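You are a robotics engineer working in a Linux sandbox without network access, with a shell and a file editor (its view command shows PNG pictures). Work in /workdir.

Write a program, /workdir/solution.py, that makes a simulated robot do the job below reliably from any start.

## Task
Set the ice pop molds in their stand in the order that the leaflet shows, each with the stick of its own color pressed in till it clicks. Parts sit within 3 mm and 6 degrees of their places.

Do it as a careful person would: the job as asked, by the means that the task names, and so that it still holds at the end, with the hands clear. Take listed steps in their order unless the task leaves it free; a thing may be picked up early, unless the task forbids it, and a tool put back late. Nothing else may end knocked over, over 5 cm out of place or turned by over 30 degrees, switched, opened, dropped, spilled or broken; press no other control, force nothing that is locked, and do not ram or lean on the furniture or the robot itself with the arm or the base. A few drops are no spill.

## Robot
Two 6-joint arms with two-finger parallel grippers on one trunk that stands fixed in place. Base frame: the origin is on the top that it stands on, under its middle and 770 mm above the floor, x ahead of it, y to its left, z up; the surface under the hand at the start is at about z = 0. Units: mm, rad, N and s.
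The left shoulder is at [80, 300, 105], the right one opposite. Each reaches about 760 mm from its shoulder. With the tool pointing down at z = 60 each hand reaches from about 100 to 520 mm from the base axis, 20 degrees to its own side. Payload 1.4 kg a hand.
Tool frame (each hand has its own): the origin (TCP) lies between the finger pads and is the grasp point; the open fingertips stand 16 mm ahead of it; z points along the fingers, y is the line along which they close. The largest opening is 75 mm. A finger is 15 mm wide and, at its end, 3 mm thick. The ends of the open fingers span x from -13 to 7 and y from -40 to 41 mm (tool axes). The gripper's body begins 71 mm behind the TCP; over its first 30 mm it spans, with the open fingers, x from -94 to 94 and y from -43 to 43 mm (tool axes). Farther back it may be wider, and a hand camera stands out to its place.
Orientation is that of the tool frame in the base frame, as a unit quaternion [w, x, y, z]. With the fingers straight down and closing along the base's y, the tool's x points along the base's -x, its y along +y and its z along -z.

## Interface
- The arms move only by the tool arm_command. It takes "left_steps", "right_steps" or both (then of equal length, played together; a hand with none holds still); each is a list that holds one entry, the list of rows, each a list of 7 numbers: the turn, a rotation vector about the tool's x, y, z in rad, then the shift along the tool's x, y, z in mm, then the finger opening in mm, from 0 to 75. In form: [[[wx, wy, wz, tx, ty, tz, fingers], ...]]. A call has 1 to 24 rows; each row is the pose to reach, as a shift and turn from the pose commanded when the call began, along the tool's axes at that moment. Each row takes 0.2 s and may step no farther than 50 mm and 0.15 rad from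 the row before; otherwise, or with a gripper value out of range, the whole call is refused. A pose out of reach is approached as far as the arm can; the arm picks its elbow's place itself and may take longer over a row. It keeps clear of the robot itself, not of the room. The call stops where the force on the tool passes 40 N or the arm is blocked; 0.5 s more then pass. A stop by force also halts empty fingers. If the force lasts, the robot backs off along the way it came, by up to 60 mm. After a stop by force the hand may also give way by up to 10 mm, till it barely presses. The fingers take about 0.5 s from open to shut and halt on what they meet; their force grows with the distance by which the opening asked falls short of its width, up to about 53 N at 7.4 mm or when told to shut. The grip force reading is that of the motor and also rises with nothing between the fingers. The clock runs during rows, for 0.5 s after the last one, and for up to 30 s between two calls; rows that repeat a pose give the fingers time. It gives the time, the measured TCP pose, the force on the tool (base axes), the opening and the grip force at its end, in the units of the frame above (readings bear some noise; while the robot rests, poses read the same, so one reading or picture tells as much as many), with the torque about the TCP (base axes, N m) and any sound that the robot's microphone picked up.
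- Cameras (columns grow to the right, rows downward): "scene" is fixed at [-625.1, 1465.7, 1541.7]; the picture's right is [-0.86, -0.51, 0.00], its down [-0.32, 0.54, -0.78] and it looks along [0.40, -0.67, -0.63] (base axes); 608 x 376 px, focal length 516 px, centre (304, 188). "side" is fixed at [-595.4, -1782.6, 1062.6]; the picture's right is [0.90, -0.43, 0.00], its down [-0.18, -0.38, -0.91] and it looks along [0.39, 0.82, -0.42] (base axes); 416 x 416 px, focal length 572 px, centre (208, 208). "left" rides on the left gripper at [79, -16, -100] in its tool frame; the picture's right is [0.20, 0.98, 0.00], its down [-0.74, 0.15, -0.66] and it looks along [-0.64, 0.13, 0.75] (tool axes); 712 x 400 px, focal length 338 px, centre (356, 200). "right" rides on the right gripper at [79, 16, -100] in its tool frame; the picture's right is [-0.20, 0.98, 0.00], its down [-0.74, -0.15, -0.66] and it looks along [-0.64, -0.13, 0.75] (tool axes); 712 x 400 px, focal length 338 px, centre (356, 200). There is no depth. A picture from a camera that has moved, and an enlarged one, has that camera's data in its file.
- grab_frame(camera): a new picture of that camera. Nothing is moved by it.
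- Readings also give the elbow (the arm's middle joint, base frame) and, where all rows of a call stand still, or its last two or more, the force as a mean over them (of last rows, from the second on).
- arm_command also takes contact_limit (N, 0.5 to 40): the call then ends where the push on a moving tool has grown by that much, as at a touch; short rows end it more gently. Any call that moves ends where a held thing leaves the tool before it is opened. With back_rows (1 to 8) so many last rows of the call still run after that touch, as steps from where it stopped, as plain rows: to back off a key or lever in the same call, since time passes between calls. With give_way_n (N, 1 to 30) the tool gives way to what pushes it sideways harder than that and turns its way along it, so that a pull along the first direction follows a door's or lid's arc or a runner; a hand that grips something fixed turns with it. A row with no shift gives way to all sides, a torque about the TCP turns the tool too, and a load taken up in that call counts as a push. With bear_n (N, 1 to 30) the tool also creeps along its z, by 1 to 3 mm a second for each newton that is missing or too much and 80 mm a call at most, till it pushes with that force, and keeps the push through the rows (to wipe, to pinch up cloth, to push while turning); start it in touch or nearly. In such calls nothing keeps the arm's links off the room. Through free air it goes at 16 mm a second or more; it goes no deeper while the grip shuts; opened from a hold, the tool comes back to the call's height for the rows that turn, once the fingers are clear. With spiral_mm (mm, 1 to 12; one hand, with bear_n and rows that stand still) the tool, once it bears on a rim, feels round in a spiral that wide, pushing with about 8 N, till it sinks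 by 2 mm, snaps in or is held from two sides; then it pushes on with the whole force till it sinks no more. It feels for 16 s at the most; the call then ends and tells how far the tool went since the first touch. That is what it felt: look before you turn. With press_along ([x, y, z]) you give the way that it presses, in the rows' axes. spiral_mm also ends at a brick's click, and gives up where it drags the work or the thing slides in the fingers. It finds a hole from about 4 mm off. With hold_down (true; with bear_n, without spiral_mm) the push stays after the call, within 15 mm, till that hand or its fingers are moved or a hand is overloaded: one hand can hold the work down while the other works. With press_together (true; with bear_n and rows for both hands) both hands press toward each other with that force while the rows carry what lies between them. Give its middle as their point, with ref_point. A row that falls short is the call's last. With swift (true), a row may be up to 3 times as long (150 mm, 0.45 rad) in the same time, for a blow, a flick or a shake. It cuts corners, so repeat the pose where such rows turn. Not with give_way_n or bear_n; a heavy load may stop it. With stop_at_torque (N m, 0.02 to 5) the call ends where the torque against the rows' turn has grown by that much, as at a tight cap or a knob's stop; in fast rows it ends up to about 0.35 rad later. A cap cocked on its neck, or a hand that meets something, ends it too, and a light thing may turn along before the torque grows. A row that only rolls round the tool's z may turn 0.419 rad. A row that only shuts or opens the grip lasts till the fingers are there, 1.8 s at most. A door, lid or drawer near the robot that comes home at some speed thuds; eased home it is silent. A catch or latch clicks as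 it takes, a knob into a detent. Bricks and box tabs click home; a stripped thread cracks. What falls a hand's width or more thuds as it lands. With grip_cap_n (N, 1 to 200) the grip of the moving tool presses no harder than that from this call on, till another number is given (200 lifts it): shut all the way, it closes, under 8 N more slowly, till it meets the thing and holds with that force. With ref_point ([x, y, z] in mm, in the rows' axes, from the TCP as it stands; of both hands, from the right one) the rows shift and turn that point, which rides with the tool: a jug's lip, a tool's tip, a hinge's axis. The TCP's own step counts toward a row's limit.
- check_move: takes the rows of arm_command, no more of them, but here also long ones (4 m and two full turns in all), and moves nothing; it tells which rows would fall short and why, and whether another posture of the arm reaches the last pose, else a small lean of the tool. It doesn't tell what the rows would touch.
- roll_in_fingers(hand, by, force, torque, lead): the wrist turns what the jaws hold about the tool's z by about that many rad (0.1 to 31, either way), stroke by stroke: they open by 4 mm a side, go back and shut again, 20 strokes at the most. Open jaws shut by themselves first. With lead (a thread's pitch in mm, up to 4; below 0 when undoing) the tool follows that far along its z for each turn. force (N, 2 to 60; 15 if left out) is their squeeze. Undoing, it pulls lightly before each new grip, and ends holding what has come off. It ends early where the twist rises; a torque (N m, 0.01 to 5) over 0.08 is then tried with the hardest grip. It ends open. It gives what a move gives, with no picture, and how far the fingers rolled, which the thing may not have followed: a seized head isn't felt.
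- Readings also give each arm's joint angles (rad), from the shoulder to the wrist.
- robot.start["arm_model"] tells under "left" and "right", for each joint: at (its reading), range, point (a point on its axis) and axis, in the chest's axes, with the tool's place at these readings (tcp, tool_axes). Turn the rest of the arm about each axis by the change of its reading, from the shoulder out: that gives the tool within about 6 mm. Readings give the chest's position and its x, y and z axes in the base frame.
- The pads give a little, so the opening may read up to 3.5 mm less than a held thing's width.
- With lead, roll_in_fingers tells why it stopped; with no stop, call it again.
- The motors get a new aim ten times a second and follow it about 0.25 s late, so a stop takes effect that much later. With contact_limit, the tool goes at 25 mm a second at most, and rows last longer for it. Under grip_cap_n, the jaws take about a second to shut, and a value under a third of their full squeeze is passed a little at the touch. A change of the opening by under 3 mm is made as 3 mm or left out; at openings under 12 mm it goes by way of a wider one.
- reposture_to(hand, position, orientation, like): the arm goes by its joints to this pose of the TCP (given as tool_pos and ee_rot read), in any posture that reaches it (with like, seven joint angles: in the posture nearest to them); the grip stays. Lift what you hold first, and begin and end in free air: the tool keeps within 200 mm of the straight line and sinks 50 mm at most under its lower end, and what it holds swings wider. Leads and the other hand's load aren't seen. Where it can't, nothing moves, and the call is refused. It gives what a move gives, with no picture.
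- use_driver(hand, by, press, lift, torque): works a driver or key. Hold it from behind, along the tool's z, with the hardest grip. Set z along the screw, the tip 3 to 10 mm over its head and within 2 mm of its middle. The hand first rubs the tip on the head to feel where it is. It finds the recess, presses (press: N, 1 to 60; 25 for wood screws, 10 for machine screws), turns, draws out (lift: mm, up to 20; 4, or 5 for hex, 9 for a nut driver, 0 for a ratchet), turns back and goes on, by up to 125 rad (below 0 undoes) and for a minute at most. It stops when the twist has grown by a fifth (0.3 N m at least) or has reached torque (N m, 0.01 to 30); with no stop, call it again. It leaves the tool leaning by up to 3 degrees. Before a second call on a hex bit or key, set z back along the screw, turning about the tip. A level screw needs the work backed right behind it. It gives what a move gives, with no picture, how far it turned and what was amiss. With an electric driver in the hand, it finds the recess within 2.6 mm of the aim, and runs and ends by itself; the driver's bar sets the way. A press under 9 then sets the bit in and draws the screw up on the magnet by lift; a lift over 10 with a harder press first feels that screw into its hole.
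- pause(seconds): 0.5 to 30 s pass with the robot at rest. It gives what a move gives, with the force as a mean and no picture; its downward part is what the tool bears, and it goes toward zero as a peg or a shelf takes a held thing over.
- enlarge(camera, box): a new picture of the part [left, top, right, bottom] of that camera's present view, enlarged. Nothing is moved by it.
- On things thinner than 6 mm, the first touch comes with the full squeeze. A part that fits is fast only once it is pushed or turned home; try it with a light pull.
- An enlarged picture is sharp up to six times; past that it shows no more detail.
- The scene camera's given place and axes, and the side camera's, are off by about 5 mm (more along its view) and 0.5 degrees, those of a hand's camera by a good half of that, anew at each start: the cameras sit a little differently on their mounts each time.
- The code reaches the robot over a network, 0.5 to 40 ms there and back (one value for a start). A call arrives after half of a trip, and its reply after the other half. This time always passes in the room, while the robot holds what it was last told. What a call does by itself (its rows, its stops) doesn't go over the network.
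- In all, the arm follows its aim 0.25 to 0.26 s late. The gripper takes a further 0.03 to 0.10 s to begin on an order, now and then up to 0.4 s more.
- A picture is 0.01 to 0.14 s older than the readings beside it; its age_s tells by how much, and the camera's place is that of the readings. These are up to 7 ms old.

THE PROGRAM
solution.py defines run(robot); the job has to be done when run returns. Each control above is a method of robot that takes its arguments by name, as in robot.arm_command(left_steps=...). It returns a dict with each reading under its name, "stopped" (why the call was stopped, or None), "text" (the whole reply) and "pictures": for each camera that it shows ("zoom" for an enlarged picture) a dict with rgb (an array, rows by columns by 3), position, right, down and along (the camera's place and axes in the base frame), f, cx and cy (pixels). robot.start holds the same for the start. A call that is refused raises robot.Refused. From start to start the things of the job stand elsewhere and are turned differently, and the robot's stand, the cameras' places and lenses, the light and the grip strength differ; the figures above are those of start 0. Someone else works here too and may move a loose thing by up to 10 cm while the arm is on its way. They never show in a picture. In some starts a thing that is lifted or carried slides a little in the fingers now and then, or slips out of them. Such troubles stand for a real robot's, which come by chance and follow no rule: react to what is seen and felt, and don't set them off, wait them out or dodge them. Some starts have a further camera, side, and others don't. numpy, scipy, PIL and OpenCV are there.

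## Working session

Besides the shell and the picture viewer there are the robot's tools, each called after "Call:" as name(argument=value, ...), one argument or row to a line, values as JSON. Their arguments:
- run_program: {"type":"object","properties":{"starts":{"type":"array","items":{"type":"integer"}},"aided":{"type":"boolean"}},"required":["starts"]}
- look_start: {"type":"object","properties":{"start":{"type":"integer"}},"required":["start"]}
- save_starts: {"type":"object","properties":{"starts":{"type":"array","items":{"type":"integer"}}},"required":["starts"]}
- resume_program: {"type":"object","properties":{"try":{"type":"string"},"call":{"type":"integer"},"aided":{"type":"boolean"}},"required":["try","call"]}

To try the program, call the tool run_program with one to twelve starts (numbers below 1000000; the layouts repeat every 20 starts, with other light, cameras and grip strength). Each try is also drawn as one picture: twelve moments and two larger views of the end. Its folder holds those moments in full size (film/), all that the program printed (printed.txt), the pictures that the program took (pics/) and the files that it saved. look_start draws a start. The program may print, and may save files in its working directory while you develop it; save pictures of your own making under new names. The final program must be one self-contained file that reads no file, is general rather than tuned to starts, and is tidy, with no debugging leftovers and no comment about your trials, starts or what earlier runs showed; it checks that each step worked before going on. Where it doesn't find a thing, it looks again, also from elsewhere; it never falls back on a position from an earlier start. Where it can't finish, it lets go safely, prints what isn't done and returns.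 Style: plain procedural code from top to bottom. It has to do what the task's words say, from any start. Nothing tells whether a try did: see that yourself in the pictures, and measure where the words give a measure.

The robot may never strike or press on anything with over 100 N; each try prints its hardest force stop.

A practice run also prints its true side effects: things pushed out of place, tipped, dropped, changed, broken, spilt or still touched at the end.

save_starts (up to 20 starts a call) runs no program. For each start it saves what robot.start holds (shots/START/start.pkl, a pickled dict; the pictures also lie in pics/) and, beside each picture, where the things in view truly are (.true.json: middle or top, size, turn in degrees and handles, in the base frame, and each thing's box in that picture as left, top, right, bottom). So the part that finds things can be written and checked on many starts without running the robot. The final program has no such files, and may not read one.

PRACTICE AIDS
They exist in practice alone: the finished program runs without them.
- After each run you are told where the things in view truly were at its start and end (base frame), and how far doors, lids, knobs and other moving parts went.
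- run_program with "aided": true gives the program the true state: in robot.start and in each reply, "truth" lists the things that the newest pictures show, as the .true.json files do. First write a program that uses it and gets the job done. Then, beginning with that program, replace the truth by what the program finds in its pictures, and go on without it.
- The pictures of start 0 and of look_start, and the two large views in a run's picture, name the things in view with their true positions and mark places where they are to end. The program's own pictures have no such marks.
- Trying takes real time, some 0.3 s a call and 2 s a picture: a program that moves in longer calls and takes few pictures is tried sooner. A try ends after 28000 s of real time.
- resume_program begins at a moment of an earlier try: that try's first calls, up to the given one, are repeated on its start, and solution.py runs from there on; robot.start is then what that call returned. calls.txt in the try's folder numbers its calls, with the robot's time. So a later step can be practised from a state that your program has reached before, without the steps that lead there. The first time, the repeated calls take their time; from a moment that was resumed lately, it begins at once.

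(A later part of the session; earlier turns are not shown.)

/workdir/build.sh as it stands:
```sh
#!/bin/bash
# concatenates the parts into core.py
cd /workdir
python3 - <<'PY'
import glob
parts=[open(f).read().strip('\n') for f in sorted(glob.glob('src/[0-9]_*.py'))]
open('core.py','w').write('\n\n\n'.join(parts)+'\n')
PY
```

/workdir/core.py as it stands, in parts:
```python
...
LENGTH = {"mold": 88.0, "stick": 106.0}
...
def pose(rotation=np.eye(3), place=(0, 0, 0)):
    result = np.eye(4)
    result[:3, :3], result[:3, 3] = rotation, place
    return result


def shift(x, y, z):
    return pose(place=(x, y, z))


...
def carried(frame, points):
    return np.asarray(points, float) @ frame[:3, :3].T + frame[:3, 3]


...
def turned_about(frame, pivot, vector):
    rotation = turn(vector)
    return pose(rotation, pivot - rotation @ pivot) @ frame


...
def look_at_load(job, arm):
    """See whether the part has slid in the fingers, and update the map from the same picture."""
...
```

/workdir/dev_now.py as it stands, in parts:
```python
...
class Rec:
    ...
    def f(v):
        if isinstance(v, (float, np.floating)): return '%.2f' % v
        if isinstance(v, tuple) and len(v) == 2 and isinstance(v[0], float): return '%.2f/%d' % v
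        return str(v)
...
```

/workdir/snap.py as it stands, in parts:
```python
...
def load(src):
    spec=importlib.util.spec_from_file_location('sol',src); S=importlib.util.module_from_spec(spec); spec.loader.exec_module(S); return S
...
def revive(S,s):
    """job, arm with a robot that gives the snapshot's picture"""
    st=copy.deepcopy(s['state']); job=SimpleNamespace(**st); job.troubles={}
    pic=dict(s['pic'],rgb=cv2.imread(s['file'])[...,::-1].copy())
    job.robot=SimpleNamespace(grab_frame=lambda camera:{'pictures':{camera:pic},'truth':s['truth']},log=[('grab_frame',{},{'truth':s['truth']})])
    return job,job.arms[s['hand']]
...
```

```bash
cd /workdir; cat src/5_move.py src/6_survey.py
```

```text
# ---------------------------------------------------------------- moving

def skin(corners, spacing=7.0):
    """Points on the edges and across the faces of a convex solid."""
    pairs = corners[ConvexHull(corners, qhull_options="QJ").simplices]
    points = [np.linspace(a, b, 2 + int(np.linalg.norm(b - a) / spacing))
              for triangle in pairs for a, b in zip(triangle, np.roll(triangle, 1, axis=0))]
    points = np.vstack([corners, *points])
    return points[np.unique(np.round(points / (spacing / 2)), axis=0, return_index=True)[1]]


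def block(low, high):
    return np.array(np.meshgrid(*zip(low, high)), float).reshape(3, -1).T


# The hand with some room to spare, in the tool frame; a finger's inner face lies at y = 0.
FINGER_CUTS = [block((back, 0, z), (front, thick, z)) for z, back, front, thick in (
    (14.4, -6, 7, 2.6), (-12.7, -30, 8, 8), (-33, -63, 12, 22), (-69, -72, 12, 35))]
FINGER_SKIN = np.vstack([skin(np.vstack(pair)) for pair in zip(FINGER_CUTS, FINGER_CUTS[1:])])
BODY_SKIN = np.vstack([skin(block((-99, -48, -101), (62, 48, -66)), 20),
                       skin(block((62, -38, -128), (101, 38, -83)), 14),
                       skin(block((-45, -45, -220), (45, 45, -101)), 35)])
RAIL = block((-15, -40, MAT_Z - STANDING_Z["stick"]), (15, 40, -73))  # Under a standing stick.
PART_SKINS = {kind: np.vstack([skin(piece) for piece in solids]) for kind, solids in SHAPES.items()}


def hand_points(opening):
    finger = FINGER_SKIN + [0, opening / 2, 0]
    return np.vstack([finger, finger * [1, -1, 1], BODY_SKIN])


def load_points(arm):
    """Points of the hand and of what it holds, in the tool frame."""
    points = hand_points(arm.opening if arm.held is None else arm.held.width)
    if arm.held is None:
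        return points
    return np.vstack([points, carried(arm.held.pose, PART_SKINS[arm.held.name[1]])])


def clearance(job, points, ignored=None, floor=MAT_Z):
    """The least distance of the points from the floor, the sticks' rails and the mapped things."""
    least = points[:, 2].min() - floor
    points = points[points[:, 2] < 200]
    obstacles = [(frame, [RAIL]) for frame in job.rails.values()]
    obstacles += [(frame, [STAND_BOX] if name == "stand" else SHAPES[name[1]])
                  for name, frame in job.things.items() if name != ignored]
    for frame, solids in obstacles if len(points) else ():
        local = carried(inverse(frame), points)
        for piece in solids:
            outside = np.maximum(np.maximum(piece.min(0) - local, local - piece.max(0)), 0)
            least = min(least, np.sqrt((outside ** 2).sum(1).min()))
    return least


def tip_of(arm):
    """The leading point of the hand or of what it holds, in the tool frame."""
    if arm.held is None:
        return np.array([0.0, 0.0, 15.0])
    return carried(arm.held.pose, (0, 0, -LENGTH[arm.held.name[1]]))


def between(start, end, pivot, step=30.0):
    """Poses after start up to end, along which the tool's point pivot runs straight."""
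    way, twist = carried(end, pivot) - carried(start, pivot), gap(start, end)[3:]
    length = np.linalg.norm(way) + np.linalg.norm(twist) * np.linalg.norm(pivot)
    count = int(max(length / step, np.linalg.norm(twist) / 0.11)) + 1
    return [shift(*(share * way)) @ turned_about(start, carried(start, pivot), share * twist)
            for share in np.arange(1, count + 1) / count]


def rows_from(arm, start, path):
    """The rows that lead from the joint readings start through those of the path."""
    steps = [inverse(chain(arm, start)[0]) @ chain(arm, angles)[0] for angles in path]
    return np.array([[*turn_vector(step[:3, :3]), *step[:3, 3], arm.opening]
                     for step in steps]).tolist()


def send(job, arm, rows, **options):
    """Run rows; False if the arm was stopped or fell short."""
    arm.parked = False
    try:
        job.reply = job.robot.arm_command(**{arm.hand + "_steps": [rows]}, **options)
    except job.robot.Refused as refusal:
        raise Trouble(f"a move was refused: {refusal}")
    job.snaps += "snap" in str(job.reply.get("heard"))
    went = not job.reply["stopped"] and "out of reach" not in job.reply["text"]
    if not went:
        arm.aim = None
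    if arm.held is not None and (finger_gap(job, arm) < arm.held.width - 7
                                 or "left the tool" in str(job.reply["stopped"])):
        job.last_seen[arm.held.name] = (tool_now(job, arm) @ arm.held.pose)[:3, 3]
        arm.held = None
        raise Trouble("it slipped out of the fingers")
    return went


def finger_gap(job, arm):
    return job.reply[arm.hand + "_gripper_width"]


def run_path(job, arm, path, start=None):
    """Go through joint readings; False if the arm was stopped or fell short.

    Without a start the rows count from the arm as it is read, which makes up for its lag.
    """
    steps = [joint_readings(job, arm) if start is None else start]
    for angles in path:
        way = gap(chain(arm, steps[-1])[0], chain(arm, angles)[0])
        count = int(max(np.linalg.norm(way[:3]) / 40, np.linalg.norm(way[3:]) / 0.12)) + 1
        steps += list(np.linspace(steps[-1], angles, count + 1)[1:])
    for first in range(0, len(steps) - 1, 24):
        piece = steps[first + 1:first + 25]
        if not send(job, arm, rows_from(arm, steps[first], piece)):
            return False
        arm.aim = piece[-1]
    return True


def straight_path(arm, poses, step):
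    """Joint readings along straight lines through true poses."""
    if any(frame is None for frame in poses):
        raise Trouble("a pose is out of reach")
    path = [solve_joints(arm, frame, arm.errors) for start, end in zip(poses, poses[1:])
            for frame in between(start, end, tip_of(arm), step)]
    if any(angles is None for angles in path):
        raise Trouble("a pose is out of reach")
    return path


def move(job, arm, *goals, step=30.0):
    return run_path(job, arm, straight_path(arm, [tool_now(job, arm), *goals], step))


def relax(job, arm):
    """Take the arm's aim back to where it stands, so that it pushes on nothing."""
    if arm.aim is not None:
        run_path(job, arm, np.linspace(arm.aim, joint_readings(job, arm), 3)[1:], arm.aim)


def settle(job, arm, goal, within=0.8):
    """Make up for the joints' friction till the tip is at its goal."""
    for _ in range(5):
        now = tool_now(job, arm)
        miss = np.linalg.norm(carried(goal, tip_of(arm)) - carried(now, tip_of(arm)))
        if miss < within and np.linalg.norm(gap(now, goal)[3:]) < DEG:
            break
        if not move(job, arm, goal):
            raise Trouble("the hand was stopped")


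def set_fingers(job, arm, opening, **options):
    arm.opening = opening
    send(job, arm, [[0, 0, 0, 0, 0, 0, opening]], **options)


def raised(arm, frame, height=0):
    """The pose with its tip at this height or above, leaned if reach asks for it."""
    frame = shift(0, 0, max(0, height - carried(frame, tip_of(arm))[2])) @ frame
    ways = (0,) if arm.held is None else (0, 180, 90, -90)
    return lean_to_reach(arm, frame, carried(frame, tip_of(arm)), 40, ways)


def backed(frame, distance):
    """The pose moved level toward the camera's side, from where it shows what lay under it."""
    way = (frame[:3, 0] - frame[:3, 2]) * [1, 1, 0]
    return shift(*(distance * way / np.linalg.norm(way))) @ frame


def way_across(arm, start, end):
    """Joint readings along a straight line or, where that leaves a joint's range, by the joints."""
    path = [reach(arm, frame, -0.04) for frame in [start] + between(start, end, tip_of(arm), 15)]
    if any(angles is None for angles in path):
        return list(np.linspace(path[0], path[-1], 31))
    return path


def travel(job, arm, goal):
    """Go up, across and down to the goal, high enough to clear all things."""
    if goal is None:
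        raise Trouble("a pose is out of reach")
    start, points = tool_now(job, arm), load_points(arm)
    tips = np.array([carried(frame, tip_of(arm)) for frame in (start, goal)])
    lowest = max(tips[:, 2].min(), 110 if np.ptp(tips[:, :2], axis=0).max() > 60 else 0)
    margins = (20, 9) if arm.held is not None and lowest >= 110 else (9,)
    for margin, height in product(margins, np.arange(lowest, max(lowest, 200) + 1, 10)):
        up, down = (raised(arm, frame, height) for frame in (start, goal))
        if up is None or down is None:
            continue
        across = way_across(arm, up, down)
        tools = [true_tool(arm, angles, arm.errors) for angles in across]
        if all(clearance(job, carried(tool, points)) > margin for tool in tools):
            path = (straight_path(arm, [start, up], 25) + across[2:-1:2] + across[-1:]
                    + straight_path(arm, [down, goal], 25))
            if not run_path(job, arm, path):
                raise Trouble("the hand was stopped on its way")
            return
    raise Trouble("there is no free way")


def robot_agrees(job, arm, *goals):
    """Ask the robot whether its arm can take these poses without meeting its own body."""
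    path = [None if goal is None else reach(arm, goal, -0.04) for goal in goals]
    if any(angles is None for angles in path):
        return False
    take_turn(job, arm)
    start = joint_readings(job, arm)
    count = int(np.abs(path[0] - start).max()) + 1
    rows = rows_from(arm, start, [*np.linspace(start, path[0], count + 1)[1:], *path[1:]])
    try:
        return "fall short" not in job.robot.check_move(**{arm.hand + "_steps": [rows]})["text"]
    except job.robot.Refused:
        return False


def park(job, arm):
    if not arm.parked:
        travel(job, arm, raised(arm, pointing((290, arm.side * 320, 195), 0, 20)))
        arm.parked = True


def take_turn(job, arm):
    """Clear the middle for this arm."""
    for other in job.arms.values():
        if other is not arm:
            park(job, other)


def nearest_arms(job, place):
    return sorted(job.arms.values(), key=lambda arm: np.linalg.norm(arm.points[0] - place))
# ---------------------------------------------------------------- the leaflet

def leaflet_blobs(job, view):
    """Colour blobs that are no mapped part: colour, direction (right, up) and angular size."""
    covered = view.hidden.copy()
    for name, frame in job.things.items():
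        if name != "stand":
            paint(covered, part_hulls(view, view.camera, name, frame), 2)
    blobs = []
    for colour in COLOURS:
        mask = ((view.maps[colour] > 0.5) & (covered == 0)).astype(np.uint8)
        for contour in cv2.findContours(mask, cv2.RETR_EXTERNAL, cv2.CHAIN_APPROX_NONE)[0]:
            if 30 < cv2.contourArea(contour) < 4000:
                ways = np.c_[(contour[:, 0] - view.centre) / view.focal, np.ones(len(contour))]
                ways = ways @ view.camera[:3, :3].T
                if ways[:, 0].min() > 0.2:
                    flat = np.c_[-ways[:, 1], ways[:, 2]] / ways[:, :1]
                    moments = cv2.moments(cv2.convexHull(1000 * flat.astype(np.float32)))
                    middle = np.array([moments["m10"], moments["m01"]]) / moments["m00"]
                    blobs.append((colour, middle, np.sqrt(moments["m00"])))
    return blobs


def read_leaflet(job, view):
    """The colours of the leaflet's plan from above, hole by hole, or None."""
    blobs = leaflet_blobs(job, view)
    if len(blobs) < 8:
        return None
    colours, middles, sizes = (np.array(column) for column in zip(*blobs))
    cells = np.array([(column, row) for row in range(2) for column in range(4)], float)
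    best = 0.1, None
    for middle, size in zip(middles, sizes):
        steps = middles - middle
        near = steps[np.abs(np.linalg.norm(steps, axis=1) / size - 1.8) < 0.9]
        for right in near[near[:, 0] > np.abs(near[:, 1])]:
            for down in near[-near[:, 1] > np.abs(near[:, 0])]:
                expected = middle + (cells - [1, 0]) @ [right, down]
                chosen = np.linalg.norm(expected[:, None] - middles, axis=2).argmin(1)
                if len(set(colours[chosen])) < 8:
                    continue
                plane = cv2.findHomography(cells, middles[chosen])[0]
                if plane is not None:
                    fitted = cv2.perspectiveTransform(cells[None], plane)[0]
                    miss = np.abs(fitted - middles[chosen]).max() / size
                    miss += 0.2 * np.abs(np.diff(np.log(sizes[chosen]).reshape(2, 4))).max()
                    if miss < best[0]:
                        best = miss, [str(colour) for colour in colours[chosen]]
    return best[1]


# ---------------------------------------------------------------- looking round

# Tool poses to look from, for the left hand: x, y, z, heading and tilt.
LOOKOUTS = [(300, 300, 195, 0, 15), (215, 300, 190, 0, 12), (270, 380, 190, -10, 18),
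            (290, 330, 185, -55, 22), (270, 140, 200, -60, 20), (270, 60, 195, -15, 20)]
# Further ones, for what may have fallen beside the others.
BYWAYS = [(230, 190, 195, -75, 20), (250, 30, 200, -80, 28), (220, 220, 190, 60, 15),
          (330, 370, 190, 55, 18), (370, 200, 195, 0, 20)]
WORK_AREA = np.array([(110, -560), (490, 560)])


def look(job, arm, spans=(12, 9, 6, 4, 3, 3)):
    view = take_view(job, arm)
    track(job, arm, view, spans)
    return view


def lookout(arm, x, y, z, heading, tilt):
    return raised(arm, pointing((x, arm.side * y, z), arm.side * heading, tilt))


def remember_stand(job, frame):
    """Map the stand roughly, with the parts that are seated in it."""
    remember(job, "stand", frame, spread_of(20, 0.5, 0.1, 5))
    for name in NAMES[1:]:
        if name in job.done:
            remember_seated(job, name)


def lock_on_stand(job, arm, view):
    """Map the stand from a view or, if the other arm has, make this arm agree with that."""
    found, known = find_stand(view), "stand" in job.things
    if found is None and not known:
        return
    if found is None:
        found = job.things["stand"]
    elif not known:
        level = turn(np.arctan2(found[1, 0], found[0, 0]) * UP)
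        remember_stand(job, pose(level, (*found[:2, 3], PLATE_Z)))
    at_stand = np.eye(6)
    at_stand[:3, 3:] = np.cross(np.eye(3), found[:3, 3] - view.camera[:3, 3]).T
    slopes = np.zeros((6, STATES))
    slopes[:, arm.index] = -at_stand @ camera_slopes(arm, view.angles)
    slopes[:, index_of("stand")] = np.eye(6)
    miss = gap(job.things["stand"], found)
    pull = np.linalg.solve(slopes @ job.covariance @ slopes.T + np.diag(PLAY ** 2), miss)
    start = job.covariance @ slopes.T @ pull
    share, count = fit_map(job, arm, view, WIDE[2:], NAMES[1:], start).seen.get("stand", (0, 0))
    arm.knows_stand = share > 0.68 and count > 80 and miss @ pull < 30
    DBG(job, arm, 'lock', share=share, count=count, maha=miss @ pull, miss=miss * [1, 1, 1, 57, 57, 57])
    if arm.knows_stand:
        track(job, arm, view, WIDE[2:], start)
    elif not known:
        job.things = {}


def survey(job, arm, lookouts):
    """Map what this hand's camera finds on its side and in the middle, and read the leaflet."""
    waiting = []
    take_turn(job, arm)
    for place in lookouts:
        travel(job, arm, lookout(arm, *place))
        waiting.append(take_view(job, arm))
        if not arm.knows_stand and place[1] < 200:
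            lock_on_stand(job, arm, waiting[-1])
        while arm.knows_stand and waiting:
            view = waiting.pop()
            track(job, arm, view, WIDE)
            update_parts(job, arm, view)
            order = read_leaflet(job, view)
            if order:
                job.readings.append(tuple(order))
            DBG(job, arm, 'survey', view=view, n=len(job.things), stand=view.seen.get('stand'))


def views_of(job, arm, spot):
    """Look at a spot from up to three sides."""
    outward = spot - arm.points[0]
    views = []
    for aside in (-45, 45, 0, -85, 85):
        heading = np.arctan2(outward[1], outward[0]) / DEG + aside
        goal = raised(arm, backed(pointing((*spot[:2], 210), heading, 12), 70))
        if len(views) < 3 and robot_agrees(job, arm, goal):
            travel(job, arm, goal)
            views.append(look(job, arm))
            update_parts(job, arm, views[-1])
            DBG(job, arm, 'close', view=views[-1], spot=spot)
    return views


def examine(job, name, spot):
    """Find a part near a spot or under it, however it lies, even if its upper side glares."""
    spot = np.minimum(spot, (np.inf, np.inf, 75))
    views = views_of(job, nearest_arms(job, spot)[0], spot)
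    frame = free_pose(job, views, name, spot)
    if frame is None:
        frame = free_pose(job, [altered(view, maps=view.glare_maps) for view in views], name, spot)
    if frame is None:
        job.things.pop(name, None)
    else:
        remember(job, name, frame, spread_of(1.5, 1.5, 2, 2))
    return views


def sightings(job, view, name):
    """Spots in the work area where a patch of the part's colour shows."""
    spots = [point_at_height(view, pixel, 50) for _, pixel in colour_patches(job, view, name)[0]]
    return [spot for spot in spots if (np.clip(spot[:2], *WORK_AREA) == spot[:2]).all()]


def search(job, name):
    """Look for a part where it was last seen, then everywhere."""
    tried = [job.last_seen[name]] if name in job.last_seen else []
    views = examine(job, name, tried[0]) if tried else []
    arms = nearest_arms(job, job.last_seen.get(name, np.zeros(3)))
    stops = [(arm, place) for arm in arms for place in LOOKOUTS + BYWAYS]
    while name not in job.things:
        spots = [spot for view in views for spot in sightings(job, view, name)
                 if all(np.linalg.norm((spot - other)[:2]) > 45 for other in tried)]
        if spots and len(tried) < 12:
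            tried.append(spots[0])
            examine(job, name, spots[0])
        elif stops:
            arm, place = stops.pop(0)
            if robot_agrees(job, arm, lookout(arm, *place)):
                travel(job, arm, lookout(arm, *place))
                views = [look(job, arm)]
                update_parts(job, arm, views[0])
                DBG(job, arm, 'search', view=views[0], truth=tru(job.reply, name))
        else:
            raise Trouble("it can't be found")


def map_table(job):
    """Map all things afresh, from more places if the stand or the leaflet is hard to make out."""
    job.things, job.stand_moved = {}, True
    job.covariance = np.diag(np.r_[ARM_SPREAD, ARM_SPREAD, np.zeros(STATES - 48)] ** 2)
    for arm in job.arms.values():
        arm.knows_stand = False
    for lookouts in (LOOKOUTS, BYWAYS + LOOKOUTS, LOOKOUTS[::-1]):
        for arm in job.arms.values():
            if not arm.knows_stand or not job.readings:
                attempted(survey, job, arm, lookouts)
    for (name, one), (other, another) in combinations(list(job.rails.items()), 2):
        across, along, _ = carried(inverse(one), another[:3, 3])
        if name in NAMES and other in NAMES and abs(across) < 10 and 90 < abs(along) < 170:
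            job.rails[name, other] = one @ shift(0, along / 2, 0)
    DBG(job, None, 'surveyed', missing=[n for n in NAMES if n not in job.things], readings=len(job.readings), kinds=len(set(job.readings)))
    if not all(arm.knows_stand for arm in job.arms.values()):
        raise Trouble("the stand can't be found")
    job.stand_moved = False
```

```bash
cd /workdir; cat devhead.py devtail.py t45.py snap.py u2.py u3.py ed.py; ls runs | tail -8; ls snaps | head
```

```text
# ================================================================ DEV
import pickle as _pickle, traceback as _tb, sys as _sys
np.set_printoptions(precision=1, suppress=True, linewidth=200)
class Rec:
    def __init__(s, robot):
        s._r = robot; s.start = robot.start; s.Refused = robot.Refused; s.log = []
    def __getattr__(s, name):
        f = getattr(s._r, name)
        def call(**kw):
            try:
                r = f(**kw)
            except s.Refused as e:
                s.log.append((name, kw, ('refused', str(e)))); raise
            c = dict(r)
            if 'pictures' in c:
                c['pictures'] = {k: {a: b for a, b in p.items() if a != 'rgb'} for k, p in c['pictures'].items()}
            s.log.append((name, kw, c))
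            return r
        return call
    def save(s):
        _pickle.dump((s.start, s.log), open('log.pkl', 'wb'))
def yaw(T): return (np.degrees(np.arctan2(T[1,0],T[0,0]))+90)%180-90
def fmt(T): return '%s r%s' % (T[:3,3], turn_vector(T[:3,:3])/DEG)
def tru(reply, name):
    t = reply.get('truth') or []
    if isinstance(t, dict): t = t.get('things', [])
    for x in t:
        if x['name'] == '%s ice pop %s' % name: return (x['centre'], x['yaw'], x['tilt'], x['foot_top_z'])
def terr(job, name, arm=None):
    t = tru(job.robot.log[-1][2], name) if not isinstance(job.robot.log[-1][2], tuple) else None
    if t is None or (arm is None and name not in job.things): return None
    T = job.things[name] if arm is None else tool_now(job, arm) @ arm.held.pose
    e = carried(T, (0, 0, -LENGTH[name[1]] / 2)) - t[0]
    if np.linalg.norm(e) > 8 or t[2] > 10: return '%s TRUE %s' % (e, t)
    return np.r_[e, (yaw(T) - t[1] - 90 + 90) % 180 - 90]
_OUT = []
def DBG(job, arm, tag, view=None, **kw):
    def f(v):
        if isinstance(v, (float, np.floating)): return '%.2f' % v
        if isinstance(v, tuple) and len(v) == 2 and isinstance(v[0], float): return '%.2f/%d' % v
        return str(v)
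    line = "%d t%.0f %s %s" % (len(job.robot.log) if job else 0, job.reply["time"] if job else 0, tag, ' '.join('%s=%s' % (k, f(v)) for k, v in kw.items()))
    _OUT.append(line)
    if _HOOK and job: _HOOK(job, arm, tag, view, line)
_HOOK = None
_run = run
def run(robot):
    robot = Rec(robot)
    try:
        _run(robot)
    except Exception:
        _OUT.append(_tb.format_exc()[-700:]); print(_OUT[-1][-200:])
    robot.save(); open('dbg.txt', 'w').write('\n'.join(_OUT) + '\n')
from svlib import *
import sys
TR={('green','mold'):(237,230),('purple','mold'):(237,305),('orange','mold'):(237,380),('red','mold'):(315,230),('teal','mold'):(315,380),('blue','mold'):(393,230),('yellow','mold'):(393,305),('pink','mold'):(393,380),
('red','stick'):(237,-360),('pink','stick'):(237,-285),('teal','stick'):(236,-210),('blue','stick'):(316,-360),('yellow','stick'):(316,-210),('green','stick'):(392,-360),('orange','stick'):(392,-285),('purple','stick'):(392,-210),'stand':(325,10)}
S.take_turn=lambda *a:None; S.travel=lambda *a:None; S.lookout=lambda *a:None
for key in sys.argv[2:] or sorted(D,key=int)[int(sys.argv[1])::2]:
    job,views=load(key); S._OUT.clear()
    it={h:iter(v) for h,v in views.items()}
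    tv=S.take_view
    def take(job,arm):
        try: return next(it[arm.hand])
        except StopIteration: raise S.Trouble('none')
    S.take_view=take; S.get_clear=lambda job:None
    try: S.map_table(job)
    except S.Trouble as e: print(e)
    S.take_view=tv
    E=np.array([job.things[n][:2,3]-TR[n] for n in TR if n in job.things])
    print(key,' '.join(l.split(' ',2)[2].split(' miss=')[0].replace('share=','').replace('stand score=','s') for l in S._OUT if ' survey ' not in l and ' found ' not in l and 'surveyed' not in l),'missing',[n for n in TR if n not in job.things],'err',E.mean(0),np.abs(E-E.mean(0)).max(0),len(job.readings),len(set(job.readings)),flush=True)
    if sys.argv[2:]: print('\n'.join(l.replace('np.float64','').replace('array','') for l in S._OUT if ' found ' in l)); print({n:np.round(job.things[n][:2,3]-TR[n]-E.mean(0),1).tolist() for n in TR if n in job.things})
# snap.py RUN... : replay logged runs and pickle the state before every take_view-based decision
import sys,glob,pickle,cv2,importlib.util,os,copy,numpy as np
from types import SimpleNamespace
def load(src):
    spec=importlib.util.spec_from_file_location('sol',src); S=importlib.util.module_from_spec(spec); spec.loader.exec_module(S); return S
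class End(BaseException): pass
def snapshot(run):
    S=load(run+'/solution.py')
    start,log=pickle.load(open(run+'/log.pkl','rb'))
    files={c:sorted((f for f in glob.glob(f'{run}/pics/*_{c}.png') if '/000_' not in f),key=lambda f:int(os.path.basename(f).split('_')[0])) for c in ('left','right','scene','side','zoom')}
    out=[]; cur={}
    class Replay:
        class Refused(Exception): pass
        def __init__(s): s.start=start; s.i=0; s.n={c:0 for c in files}
        def __getattr__(s,name):
            def call(**kw):
                if s.i>=len(log): raise End()
                n,k,r=log[s.i]; s.i+=1
                if n!=name: print('DIVERGED at',s.i,n,name); raise End()
                if isinstance(r,tuple): raise s.Refused(r[1])
                r=dict(r)
                if r.get('pictures'):
                    r['pictures']={c:dict(p) for c,p in r['pictures'].items()}
                    for c,p in r['pictures'].items():
                        cur.update(file=files[c][s.n[c]],pic=dict(p),truth=r.get('truth'),call=s.i)
                        p['rgb']=cv2.imread(files[c][s.n[c]])[...,::-1].copy(); s.n[c]+=1
                return r
            return call
    take=S.take_view
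    def take_view(job,arm):
        state=copy.deepcopy({k:v for k,v in vars(job).items() if k not in('robot','reply','troubles')})
        state['reply']={k:v for k,v in job.reply.items() if k not in('pictures','arm_model')}
        v=take(job,arm)
        f=sys._getframe(1); who=f.f_code.co_name
        if who=='look': f=f.f_back; who=f.f_code.co_name
        out.append(dict(cur,state=state,hand=arm.hand,who=who,name=f.f_locals.get('name'),run=os.path.basename(run)))
        return v
    S.take_view=take_view; S.Rec.save=lambda s:None
    os.chdir('/tmp')
    try: S.run(Replay())
    except End: pass
    os.makedirs('/workdir/snaps',exist_ok=True)
    pickle.dump(out,open('/workdir/snaps/'+os.path.basename(run)+'.pkl','wb')); print(run,len(out))
def revive(S,s):
    """job, arm with a robot that gives the snapshot's picture"""
    st=copy.deepcopy(s['state']); job=SimpleNamespace(**st); job.troubles={}
    pic=dict(s['pic'],rgb=cv2.imread(s['file'])[...,::-1].copy())
    job.robot=SimpleNamespace(grab_frame=lambda camera:{'pictures':{camera:pic},'truth':s['truth']},log=[('grab_frame',{},{'truth':s['truth']})])
    return job,job.arms[s['hand']]
if __name__=='__main__':
    for r in sys.argv[1:]: snapshot(glob.glob(f'/workdir/runs/*{r}*')[-1])
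# single-step comparison on snapshots: u2.py SRC GAIN RUNS...
import sys,pickle,cv2,numpy as np,collections
import snap; from snap import *
S=load(sys.argv[1]); S.DBG=lambda *a,**k:None
exec(open('devhead.py').read().split('_OUT = []')[0].split("def yaw")[1].join(['def yaw','']),vars(S))
gain=float(sys.argv[2]); np.set_printoptions(precision=2,suppress=True,linewidth=200)
def brighter(job,hand,g):
    pic=job.robot.grab_frame(camera=hand)['pictures'][hand]
    pic['rgb']=np.clip(pic['rgb']*g,0,255).astype(np.uint8)
for run in sys.argv[3:]:
    L=pickle.load(open(f'snaps/{run}.pkl','rb')); R=collections.defaultdict(list); bad=[]
    seen=collections.Counter()
    for s in L:
        if s['who'] in('survey',) or 'stand' not in s['state']['things']: continue
        seen[s['who']]+=1
        if s['who'] in('search','views_of') and seen[s['who']]%4: continue
        job,arm=revive(S,s); brighter(job,s['hand'],gain)
        view=S.look_at_load(job,arm) if s['who']=='look_at_load' else S.look(job,arm)
        R['support'].append(S.stand_support(job,view))
        if S.stand_missed(job,view): bad.append((s['call'],'stand'))
        for n,(sh,c) in view.seen.items():
            e=None if n=='stand' else S.terr(job,n)
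            if isinstance(e,str) or c<15: continue
            k='stand' if n=='stand' else ('pink ' if n[0]=='pink' else '')+n[1]+('*' if n in job.done else '')
            R[k].append(sh)
            if n!='stand' and (S.missed(view,n) or (n==s['name'] and s['who']=='check_part' and sh<.35)): bad.append((s['call'],n[0][:3]+n[1][0]))
        if s['who']=='look_at_load':
            e=S.terr(job,arm.held.name,arm); m=S.terr(job,(arm.held.name[0],'mold'))
            if isinstance(e,np.ndarray) and isinstance(m,np.ndarray): R['rel'].append(e-m)
            sh,c=view.seen.get((arm.held.name[0],'mold'),(0,0))
            if c>12 and sh<.1: bad.append((s['call'],'gone'))
    rel=np.array(R.pop('rel',[np.zeros(4)]))
    print(run,' '.join('%s %.2f/%.2f'%(k,np.percentile(v,10),np.median(v)) for k,v in sorted(R.items())))
    print('    rel mean',rel.mean(0),'rms',np.sqrt((rel**2).mean(0)),'false alarms',len(bad),bad[:12])
# wrong map poses: how often are they flagged / wrongly confirmed
import sys,pickle,cv2,numpy as np,collections
from snap import *
S=load(sys.argv[1]); S.DBG=lambda *a,**k:None
rng=np.random.default_rng(0); np.set_printoptions(precision=2,suppress=True,linewidth=200)
for run in sys.argv[2:]:
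    L=pickle.load(open(f'snaps/{run}.pkl','rb')); R=collections.defaultdict(list); cnt=collections.Counter()
    for s in L:
        who=s['who']
        if who not in('check_part','check_seat','look_at_load'): continue
        key=(who,s['name'] or s['state']['arms'][s['hand']].held.name); cnt[key]+=1
        if cnt[key]>1: continue
        job0,arm=revive(S,s); view=S.take_view(job0,arm)
        def trial(change):
            job=SimpleNamespace(**copy.deepcopy({k:v for k,v in vars(job0).items() if k!='robot'})); a=job.arms[s['hand']]
            change(job,a); v=S.altered(view); v.camera=S.true_tool(a,v.angles,a.errors)@S.true_mount(a,a.errors)
            S.track(job,a,v,(12,9,6,4,3,3)); return job,v
        t=rng.uniform(0,6.3); d=np.array([np.cos(t),np.sin(t),0]); n=s['name']
        if who=='check_part':
            for m in (6,12,30):
                job,v=trial(lambda j,a: j.things.__setitem__(n,S.shift(*(m*d))@j.things[n]))
                sh,c=v.seen.get(n,(0,0)); R['part %02d flagged'%m].append(c>12 and sh<.35); R['part %02d confirmed'%m].append(S.confirmed(v,n,8))
        if who=='check_seat':
            for m in (5,10,28):
                job,v=trial(lambda j,a: j.things.__setitem__(n,S.shift(0,0,-m)@j.things[n]))
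                R['seat %s %02d confirmed'%(n[1],m)].append(S.confirmed(v,n,15))
        if who=='look_at_load':
            for m in (10,25):
                def mv(j,a):
                    for o in ['stand',*j.done]: j.things[o]=S.shift(*(m*d))@j.things[o]
                job,v=trial(mv); R['stand %02d flagged'%m].append(S.stand_missed(job,v))
            job,v0=trial(lambda j,a:None); d3=rng.normal(size=3); d3*=4/np.linalg.norm(d3)
            def off(j,a):
                a.errors[12:15]+=d3; i=a.index[12:15]; j.covariance[i,i]+=9
            job,v=trial(off); R['conv mm'].append(np.linalg.norm(v.camera[:3,3]-v0.camera[:3,3]))
    print(run,' | '.join('%s %.2f'%(k,np.mean(v)) for k,v in sorted(R.items())))
def sub(p,a,b,new):
    s=open(p).read(); i=s.index(a); j=s.index(b,i) if b else len(s); open(p,'w').write(s[:i]+new+s[j:])
def rep(p,a,b):
    s=open(p).read(); assert a in s,(p,a); open(p,'w').write(s.replace(a,b))
048_start99
049_start81
049_start95
049_start96
050_start96
051_start96
052_start96
053_start96
049_start81.pkl
049_start95.pkl
049_start96.pkl
```

```bash
cd /workdir; for r in 050 051 052 053; do ls -la runs/${r}_start96 | head -12; cat runs/${r}_start96/printed.txt | head -20; done; nproc; cat svlib.py
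```

```text
total 1852
drwxr-xr-x   3 agent agent    4096 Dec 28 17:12 .
drwxr-xr-x 130 agent agent    4096 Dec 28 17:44 ..
-rw-r--r--   1 agent agent   15811 Jan  1  1970 calls.txt
drwxr-xr-x   2 agent agent    4096 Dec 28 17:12 film
-rw-r--r--   1 agent agent 1859399 Jan  1  1970 film.png
-rw-r--r--   1 agent agent     562 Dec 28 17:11 printed.txt
-rw-r--r--   1 agent agent     249 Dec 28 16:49 solution.py
{'stopped': None, 'time': 843.6, 'right_tool_pos': [293.5, -30.0, 146.0], 'right_ee_rot': [0.206, -0.039, 0.978, -0.007], 'right_force': [-0.4, -0.2, 25.0], 'right_moment': [-0.03, -0.22, 0.01], 'right_gripper_width': 20.8, 'right_finger_force': 55.0, 'right_joint angles': [0.923, 0.199, 0.0, 1.518, 1.162, 1.897, 0.799], 'right_elbow': [103.2, -241.9, 364.1], "right joints allow a turn about the tool's z of": [1.222, -2.967]}
[('purple ice pop mold', [296.0, -22.0, 61.0], 0, [17.0, 105.0]), ('purple ice pop stick', [296.0, -21.0, 97.0], 2, [43.0, 151.0])]
total 1208
drwxr-xr-x   3 agent agent    4096 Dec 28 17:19 .
drwxr-xr-x 130 agent agent    4096 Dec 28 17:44 ..
-rw-r--r--   1 agent agent   15859 Jan  1  1970 calls.txt
drwxr-xr-x   2 agent agent    4096 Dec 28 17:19 film
-rw-r--r--   1 agent agent 1196216 Jan  1  1970 film.png
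-rw-r--r--   1 agent agent     560 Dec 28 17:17 printed.txt
-rw-r--r--   1 agent agent     249 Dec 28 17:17 solution.py
{'stopped': None, 'time': 847.3, 'right_tool_pos': [293.6, -31.6, 144.8], 'right_ee_rot': [0.204, -0.04, 0.978, -0.01], 'right_force': [-1.6, -0.3, 33.0], 'right_moment': [0.08, -0.35, -0.09], 'right_gripper_width': 20.8, 'right_finger_force': 55.0, 'right_joint angles': [0.922, 0.199, 0.0, 1.522, 1.164, 1.897, 0.798], 'right_elbow': [104.2, -241.9, 364.1], "right joints allow a turn about the tool's z of": [1.222, -2.967]}
[('purple ice pop mold', [296.0, -22.0, 61.0], 0, [17.0, 105.0]), ('purple ice pop stick', [296.0, -21.0, 97.0], 1, [43.0, 150.0])]
total 1852
drwxr-xr-x   3 agent agent    4096 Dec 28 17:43 .
drwxr-xr-x 130 agent agent    4096 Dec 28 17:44 ..
-rw-r--r--   1 agent agent   15763 Jan  1  1970 calls.txt
drwxr-xr-x   2 agent agent    4096 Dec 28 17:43 film
-rw-r--r--   1 agent agent 1859577 Jan  1  1970 film.png
-rw-r--r--   1 agent agent     557 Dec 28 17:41 printed.txt
-rw-r--r--   1 agent agent     249 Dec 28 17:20 solution.py
{'stopped': None, 'time': 840.4, 'right_tool_pos': [296.1, -29.3, 151.6], 'right_ee_rot': [0.21, -0.035, 0.977, 0.0], 'right_force': [-0.8, 0.3, 20.7], 'right_moment': [0.16, -0.24, -0.03], 'right_gripper_width': 20.8, 'right_finger_force': 55.0, 'right_joint angles': [0.916, 0.194, 0.0, 1.504, 1.164, 1.894, 0.799], 'right_elbow': [103.2, -243.9, 364.1], "right joints allow a turn about the tool's z of": [1.222, -2.967]}
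[('purple ice pop mold', [295.0, -22.0, 61.0], 1, [17.0, 105.0]), ('purple ice pop stick', [296.0, -21.0, 97.0], 2, [43.0, 151.0])]
total 1852
drwxr-xr-x   3 agent agent    4096 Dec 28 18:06 .
drwxr-xr-x 130 agent agent    4096 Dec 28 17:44 ..
-rw-r--r--   1 agent agent   15715 Jan  1  1970 calls.txt
drwxr-xr-x   2 agent agent    4096 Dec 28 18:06 film
-rw-r--r--   1 agent agent 1858803 Jan  1  1970 film.png
-rw-r--r--   1 agent agent     559 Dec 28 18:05 printed.txt
-rw-r--r--   1 agent agent     249 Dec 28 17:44 solution.py
{'stopped': None, 'time': 837.1, 'right_tool_pos': [296.8, -28.6, 153.0], 'right_ee_rot': [0.211, -0.032, 0.977, 0.002], 'right_force': [0.1, 1.5, 15.9], 'right_moment': [0.14, -0.12, -0.02], 'right_gripper_width': 20.8, 'right_finger_force': 55.0, 'right_joint angles': [0.916, 0.194, 0.0, 1.499, 1.166, 1.892, 0.805], 'right_elbow': [103.2, -243.9, 364.1], "right joints allow a turn about the tool's z of": [1.222, -2.967]}
[('purple ice pop mold', [295.0, -22.0, 61.0], 1, [17.0, 106.0]), ('purple ice pop stick', [296.0, -21.0, 97.0], 3, [43.0, 151.0])]
2
import pickle,cv2,numpy as np,importlib.util,os,time
from types import SimpleNamespace as NS
spec=importlib.util.spec_from_file_location('sol',os.environ.get('SRC','/workdir/solution.py')); S=importlib.util.module_from_spec(spec); spec.loader.exec_module(S)
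D=pickle.load(open('/workdir/sv.pkl','rb'))
class Fake:
    log=[]
    def grab_frame(s,camera): return s.next
def load(key):
    run,items=D[key]; start,_=pickle.load(open(run+'/log.pkl','rb'))
    r=Fake(); r.start=start; job=S.new_job(r); views={}
    for h,arm in job.arms.items():
        S.calibrate_mount(arm,start['pictures'][h],75.0); views[h]=[]
        for f,p,reply in items[h]:
            p=dict(p,rgb=np.clip(cv2.imread(f)[...,::-1]*float(os.environ.get('GAIN',1)),0,255).astype(np.uint8)); r.next={'pictures':{h:p}}; job.reply=reply
            views[h].append(S.take_view(job,arm))
    return job,views
```

```bash
cd /workdir; cat runs/053_start96/solution.py; for r in 050 051 052 053; do tail -2 runs/${r}_start96/calls.txt; echo; done; sed -n 655,700p runs/048_start96/calls.txt; ls runs/048_start96; cat runs/048_start96/printed.txt | head -30
```

```text
def run(robot):
    s = robot.start
    print({k: s[k] for k in s if k.startswith("right") or k in ("heard", "stopped", "time")})
    print([(t["name"], t["centre"], t["tilt"], t["foot_top_z"]) for t in s.get("truth", []) if "purple" in t["name"]])
674 841.3 s arm_command
675 843.6 s arm_command

676 844.9 s arm_command
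677 847.3 s arm_command

672 838.0 s arm_command
673 840.4 s arm_command

670 834.7 s arm_command
671 837.1 s arm_command

655 818.3 s grab_frame
656 819.9 s arm_command
657 819.9 s grab_frame
658 820.8 s arm_command
659 821.5 s arm_command
660 822.2 s arm_command
661 823.2 s arm_command
662 824.5 s arm_command
663 828.0 s arm_command
664 828.0 s grab_frame
665 829.7 s arm_command
666 830.4 s arm_command
667 831.1 s arm_command
668 832.1 s arm_command
669 833.8 s arm_command
670 834.7 s arm_command
671 837.1 s arm_command
672 838.0 s arm_command
673 840.4 s arm_command
674 841.3 s arm_command
675 843.6 s arm_command
676 844.9 s arm_command
677 847.3 s arm_command
678 848.6 s arm_command
679 849.5 s arm_command
680 850.5 s arm_command
681 851.8 s arm_command
682 852.9 s arm_command
683 853.0 s check_move
684 854.5 s arm_command
685 854.5 s grab_frame
686 855.0 s check_move
687 859.0 s arm_command
688 859.0 s grab_frame
689 859.5 s check_move
690 862.0 s arm_command
691 862.0 s grab_frame
692 864.0 s check_move
693 866.8 s arm_command
694 866.8 s grab_frame
695 867.3 s check_move
696 871.3 s arm_command
697 871.3 s grab_frame
698 871.6 s check_move
699 874.2 s arm_command
700 874.2 s grab_frame
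calls.txt
film
film.png
pics
printed.txt
solution.py
Not done: the pink mold: no grip suits it.
Not done: the purple stick: it does not click.
Not done: the pink stick.
```

```bash
cd /workdir; cat > u4.py <<'EOF'
# in-hand fit: believed pose is too high by m (the part has slid down) / swung
import sys,pickle,cv2,numpy as np,collections,time
from snap import *
S=load(sys.argv[1]); last={}
S.DBG=lambda job,arm,tag,**k: last.update({tag:k})
np.set_printoptions(precision=1,suppress=True,linewidth=200)
for run in sys.argv[2:]:
    L=pickle.load(open(f'snaps/{run}.pkl','rb')); R=collections.defaultdict(list); seen=set(); T=[]
    for s in L:
        if s['who']!='look_at_load': continue
        n=s['state']['arms'][s['hand']].held.name
        if n in seen: continue
        seen.add(n); row=[]
        for m,sw in ((0,0),(5,0),(10,0),(15,0),(20,0),(12,10),(6,-20)):
            job,arm=revive(S,s); true=arm.held.pose.copy()
            arm.held.pose=S.turned_about(true,5*S.UP,(0,sw*S.DEG,0))@S.shift(0,0,m)
            t=time.time(); S.look_at_load(job,arm); T.append(time.time()-t)
            tip=lambda p:S.carried(p,(0,0,-S.LENGTH[n[1]]))
            e=np.linalg.norm(tip(arm.held.pose)-tip(true)); R[n[1],m,sw].append(e); row.append('%4.1f(%.2f/%.2f)'%(e,last['held']['tight'],last['held']['best']))
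        if os.environ.get('V'): print('%-14s'%' '.join(n),*row)
    for k in ('mold','stick'): print(run,k,' '.join('%d/%d: %d of %d'%(m,sw,sum(np.array(v)<3),len(v)) for (kk,m,sw),v in R.items() if kk==k),'t %.2f'%np.mean(T))
EOF
./build.sh; cat core.py devhead.py > dev_now.py; export OMP_NUM_THREADS=1; V=1 python3 u4.py dev_now.py 049_start96 049_start95
```

```text
red mold        0.0(0.99/1.09)  1.2(0.59/0.99)  1.2(0.53/0.99)  7.2(0.47/0.69) 12.3(0.28/0.67)  2.0(0.36/0.79)  1.1(0.20/0.98)
orange mold     0.0(1.00/1.10)  0.7(0.60/1.00)  0.7(0.53/1.00)  9.1(0.37/0.70) 12.6(0.28/0.66)  2.3(0.35/0.79)  0.9(0.06/0.98)
yellow mold     0.0(0.97/1.07)  2.2(0.72/0.99)  2.2(0.53/1.00)  7.6(0.48/0.70) 12.1(0.37/0.65)  2.1(0.34/0.99)  2.3(0.23/0.98)
green mold      0.0(0.97/1.07)  1.2(0.56/0.98)  1.2(0.52/1.00)  7.0(0.39/0.68) 11.5(0.31/0.66)  1.4(0.50/1.00)  1.0(0.14/0.99)
teal mold       0.0(0.97/1.07)  1.6(0.56/0.99)  1.6(0.43/0.99)  7.8(0.25/0.72) 12.3(0.22/0.65)  2.7(0.27/0.77)  1.8(0.03/0.95)
blue mold       0.0(1.00/1.10)  0.9(0.58/1.00)  0.8(0.53/1.00)  6.6(0.48/0.71) 11.4(0.34/0.69)  0.5(0.41/0.90)  1.1(0.24/0.99)
purple mold     0.0(1.00/1.10)  0.8(0.57/0.99)  0.7(0.52/1.00)  6.4(0.44/0.73) 12.8(0.24/0.64)  0.4(0.37/0.79)  1.0(0.21/0.96)
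pink mold       6.2(0.59/1.00)  6.3(0.48/1.00)  3.7(0.41/0.64) 15.0(0.29/0.60) 20.0(0.13/0.60)  7.8(0.48/0.61)  4.8(0.00/0.75)
red stick       0.0(0.89/0.99)  3.0(0.34/0.91) 10.0(0.36/0.60) 15.0(0.44/0.60) 20.0(0.33/0.60) 18.5(0.31/0.60)  3.6(0.16/0.91)
orange stick    0.0(0.83/0.93)  1.2(0.34/0.89) 10.0(0.33/0.60) 15.0(0.35/0.60) 20.0(0.30/0.60) 18.8(0.33/0.60)  1.8(0.08/0.89)
yellow stick    0.0(0.73/0.83)  1.7(0.15/0.76) 10.0(0.16/0.60) 15.0(0.17/0.60) 20.0(0.25/0.60) 18.9(0.17/0.60)  2.0(0.05/0.75)
green stick     0.0(0.87/0.97)  3.7(0.12/0.93) 10.0(0.14/0.60) 15.0(0.16/0.60) 20.0(0.21/0.60) 18.8(0.07/0.60)  4.8(0.11/0.93)
teal stick      0.0(0.87/0.97)  2.4(0.36/0.89) 10.0(0.36/0.60) 15.0(0.40/0.60) 20.0(0.31/0.60) 18.5(0.38/0.60)  2.5(0.08/0.89)
blue stick      0.0(0.88/0.98)  1.1(0.24/0.93) 10.0(0.27/0.60) 15.0(0.27/0.60) 20.0(0.32/0.60) 18.6(0.28/0.60)  0.9(0.17/0.92)
purple stick    0.0(0.85/0.95)  4.2(0.22/0.93) 10.0(0.26/0.60) 15.0(0.28/0.60) 20.0(0.21/0.60) 18.6(0.17/0.60)  4.0(0.14/0.94)
pink stick      0.0(0.82/0.92)  3.7(0.12/0.92)  2.1(0.17/0.92) 15.0(0.12/0.60) 20.0(0.21/0.60) 18.7(0.07/0.60)  4.8(0.07/0.93)
049_start96 mold 0/0: 7 of 8 5/0: 7 of 8 10/0: 7 of 8 15/0: 0 of 8 20/0: 0 of 8 12/10: 7 of 8 6/-20: 7 of 8 t 0.23
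049_start96 stick 0/0: 8 of 8 5/0: 5 of 8 10/0: 1 of 8 15/0: 0 of 8 20/0: 0 of 8 12/10: 0 of 8 6/-20: 4 of 8 t 0.23
red mold        0.0(0.87/0.97)  2.7(0.53/0.97)  2.8(0.48/0.96)  6.7(0.42/0.66) 20.0(0.21/0.60)  2.6(0.31/0.80)  2.5(0.02/0.97)
orange mold     0.0(0.99/1.09)  1.7(0.56/0.99)  1.7(0.50/1.00)  5.4(0.37/0.71) 10.4(0.22/0.64)  1.9(0.29/0.98)  1.6(0.00/1.00)
yellow mold     0.0(0.99/1.09)  1.5(0.55/1.00)  1.6(0.49/1.00)  6.1(0.33/0.70) 11.1(0.21/0.63)  1.7(0.30/0.97)  1.5(0.00/1.00)
green mold      0.0(0.89/0.99)  2.3(0.54/0.98)  2.5(0.50/0.81)  7.4(0.29/0.70) 10.3(0.20/0.67)  4.6(0.50/0.72)  2.2(0.16/0.99)
teal mold       0.0(0.99/1.09)  1.9(0.52/0.99)  1.7(0.49/0.90)  7.8(0.23/0.69)  9.2(0.22/0.68)  1.8(0.33/0.97)  1.9(0.04/0.99)
blue mold       0.0(1.00/1.10)  1.5(0.56/1.00)  1.5(0.50/1.00)  5.9(0.45/0.72) 11.2(0.23/0.62)  1.6(0.40/0.97)  1.3(0.06/1.00)
purple mold     0.0(0.96/1.06)  1.9(0.51/0.97)  2.0(0.47/0.96)  5.9(0.42/0.70) 20.0(0.21/0.60)  2.1(0.37/0.94)  1.6(0.00/0.98)
pink mold       0.0(1.00/1.10)  0.2(0.58/0.98)  0.3(0.50/0.98)  7.0(0.43/0.69) 20.0(0.32/0.60)  1.0(0.39/0.81)  0.2(0.09/0.97)
red stick       0.0(0.92/1.02)  2.7(0.31/0.94) 10.0(0.35/0.60) 15.0(0.34/0.60) 20.0(0.29/0.60) 18.7(0.44/0.60)  3.0(0.10/0.94)
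orange stick    0.0(0.87/0.97)  2.9(0.31/0.92) 10.0(0.30/0.60) 15.0(0.41/0.60) 20.0(0.29/0.60) 18.7(0.43/0.60)  3.8(0.17/0.92)
yellow stick    0.0(0.84/0.94)  2.8(0.25/0.90) 10.0(0.30/0.60) 15.0(0.29/0.60) 20.0(0.35/0.60) 18.8(0.30/0.60)  1.4(0.08/0.88)
green stick     0.0(1.00/1.10)  3.7(0.28/1.00)  4.3(0.17/1.00) 15.0(0.10/0.60) 20.0(0.07/0.60)  5.2(0.09/0.98)  3.5(0.10/0.90)
teal stick      0.0(0.90/1.00)  2.1(0.33/0.90) 10.0(0.42/0.60) 15.0(0.29/0.60) 20.0(0.29/0.60) 18.9(0.42/0.60)  2.1(0.10/0.93)
blue stick      0.0(0.88/0.98)  0.9(0.18/0.90) 10.0(0.18/0.60) 15.0(0.26/0.60) 20.0(0.22/0.60) 19.0(0.19/0.60)  1.0(0.12/0.93)
purple stick    0.0(0.97/1.07)  2.1(0.35/0.97)  3.9(0.21/1.00) 15.0(0.18/0.60) 20.0(0.15/0.60) 18.7(0.19/0.60)  3.0(0.10/1.00)
pink stick      0.0(0.94/1.04)  0.9(0.23/0.90)  3.0(0.16/0.92) 15.0(0.11/0.60) 20.0(0.16/0.60) 18.7(0.13/0.60)  1.4(0.08/0.92)
049_start95 mold 0/0: 8 of 8 5/0: 8 of 8 10/0: 8 of 8 15/0: 0 of 8 20/0: 0 of 8 12/10: 7 of 8 6/-20: 8 of 8 t 0.22
049_start95 stick 0/0: 8 of 8 5/0: 7 of 8 10/0: 0 of 8 15/0: 0 of 8 20/0: 0 of 8 12/10: 0 of 8 6/-20: 6 of 8 t 0.22
```

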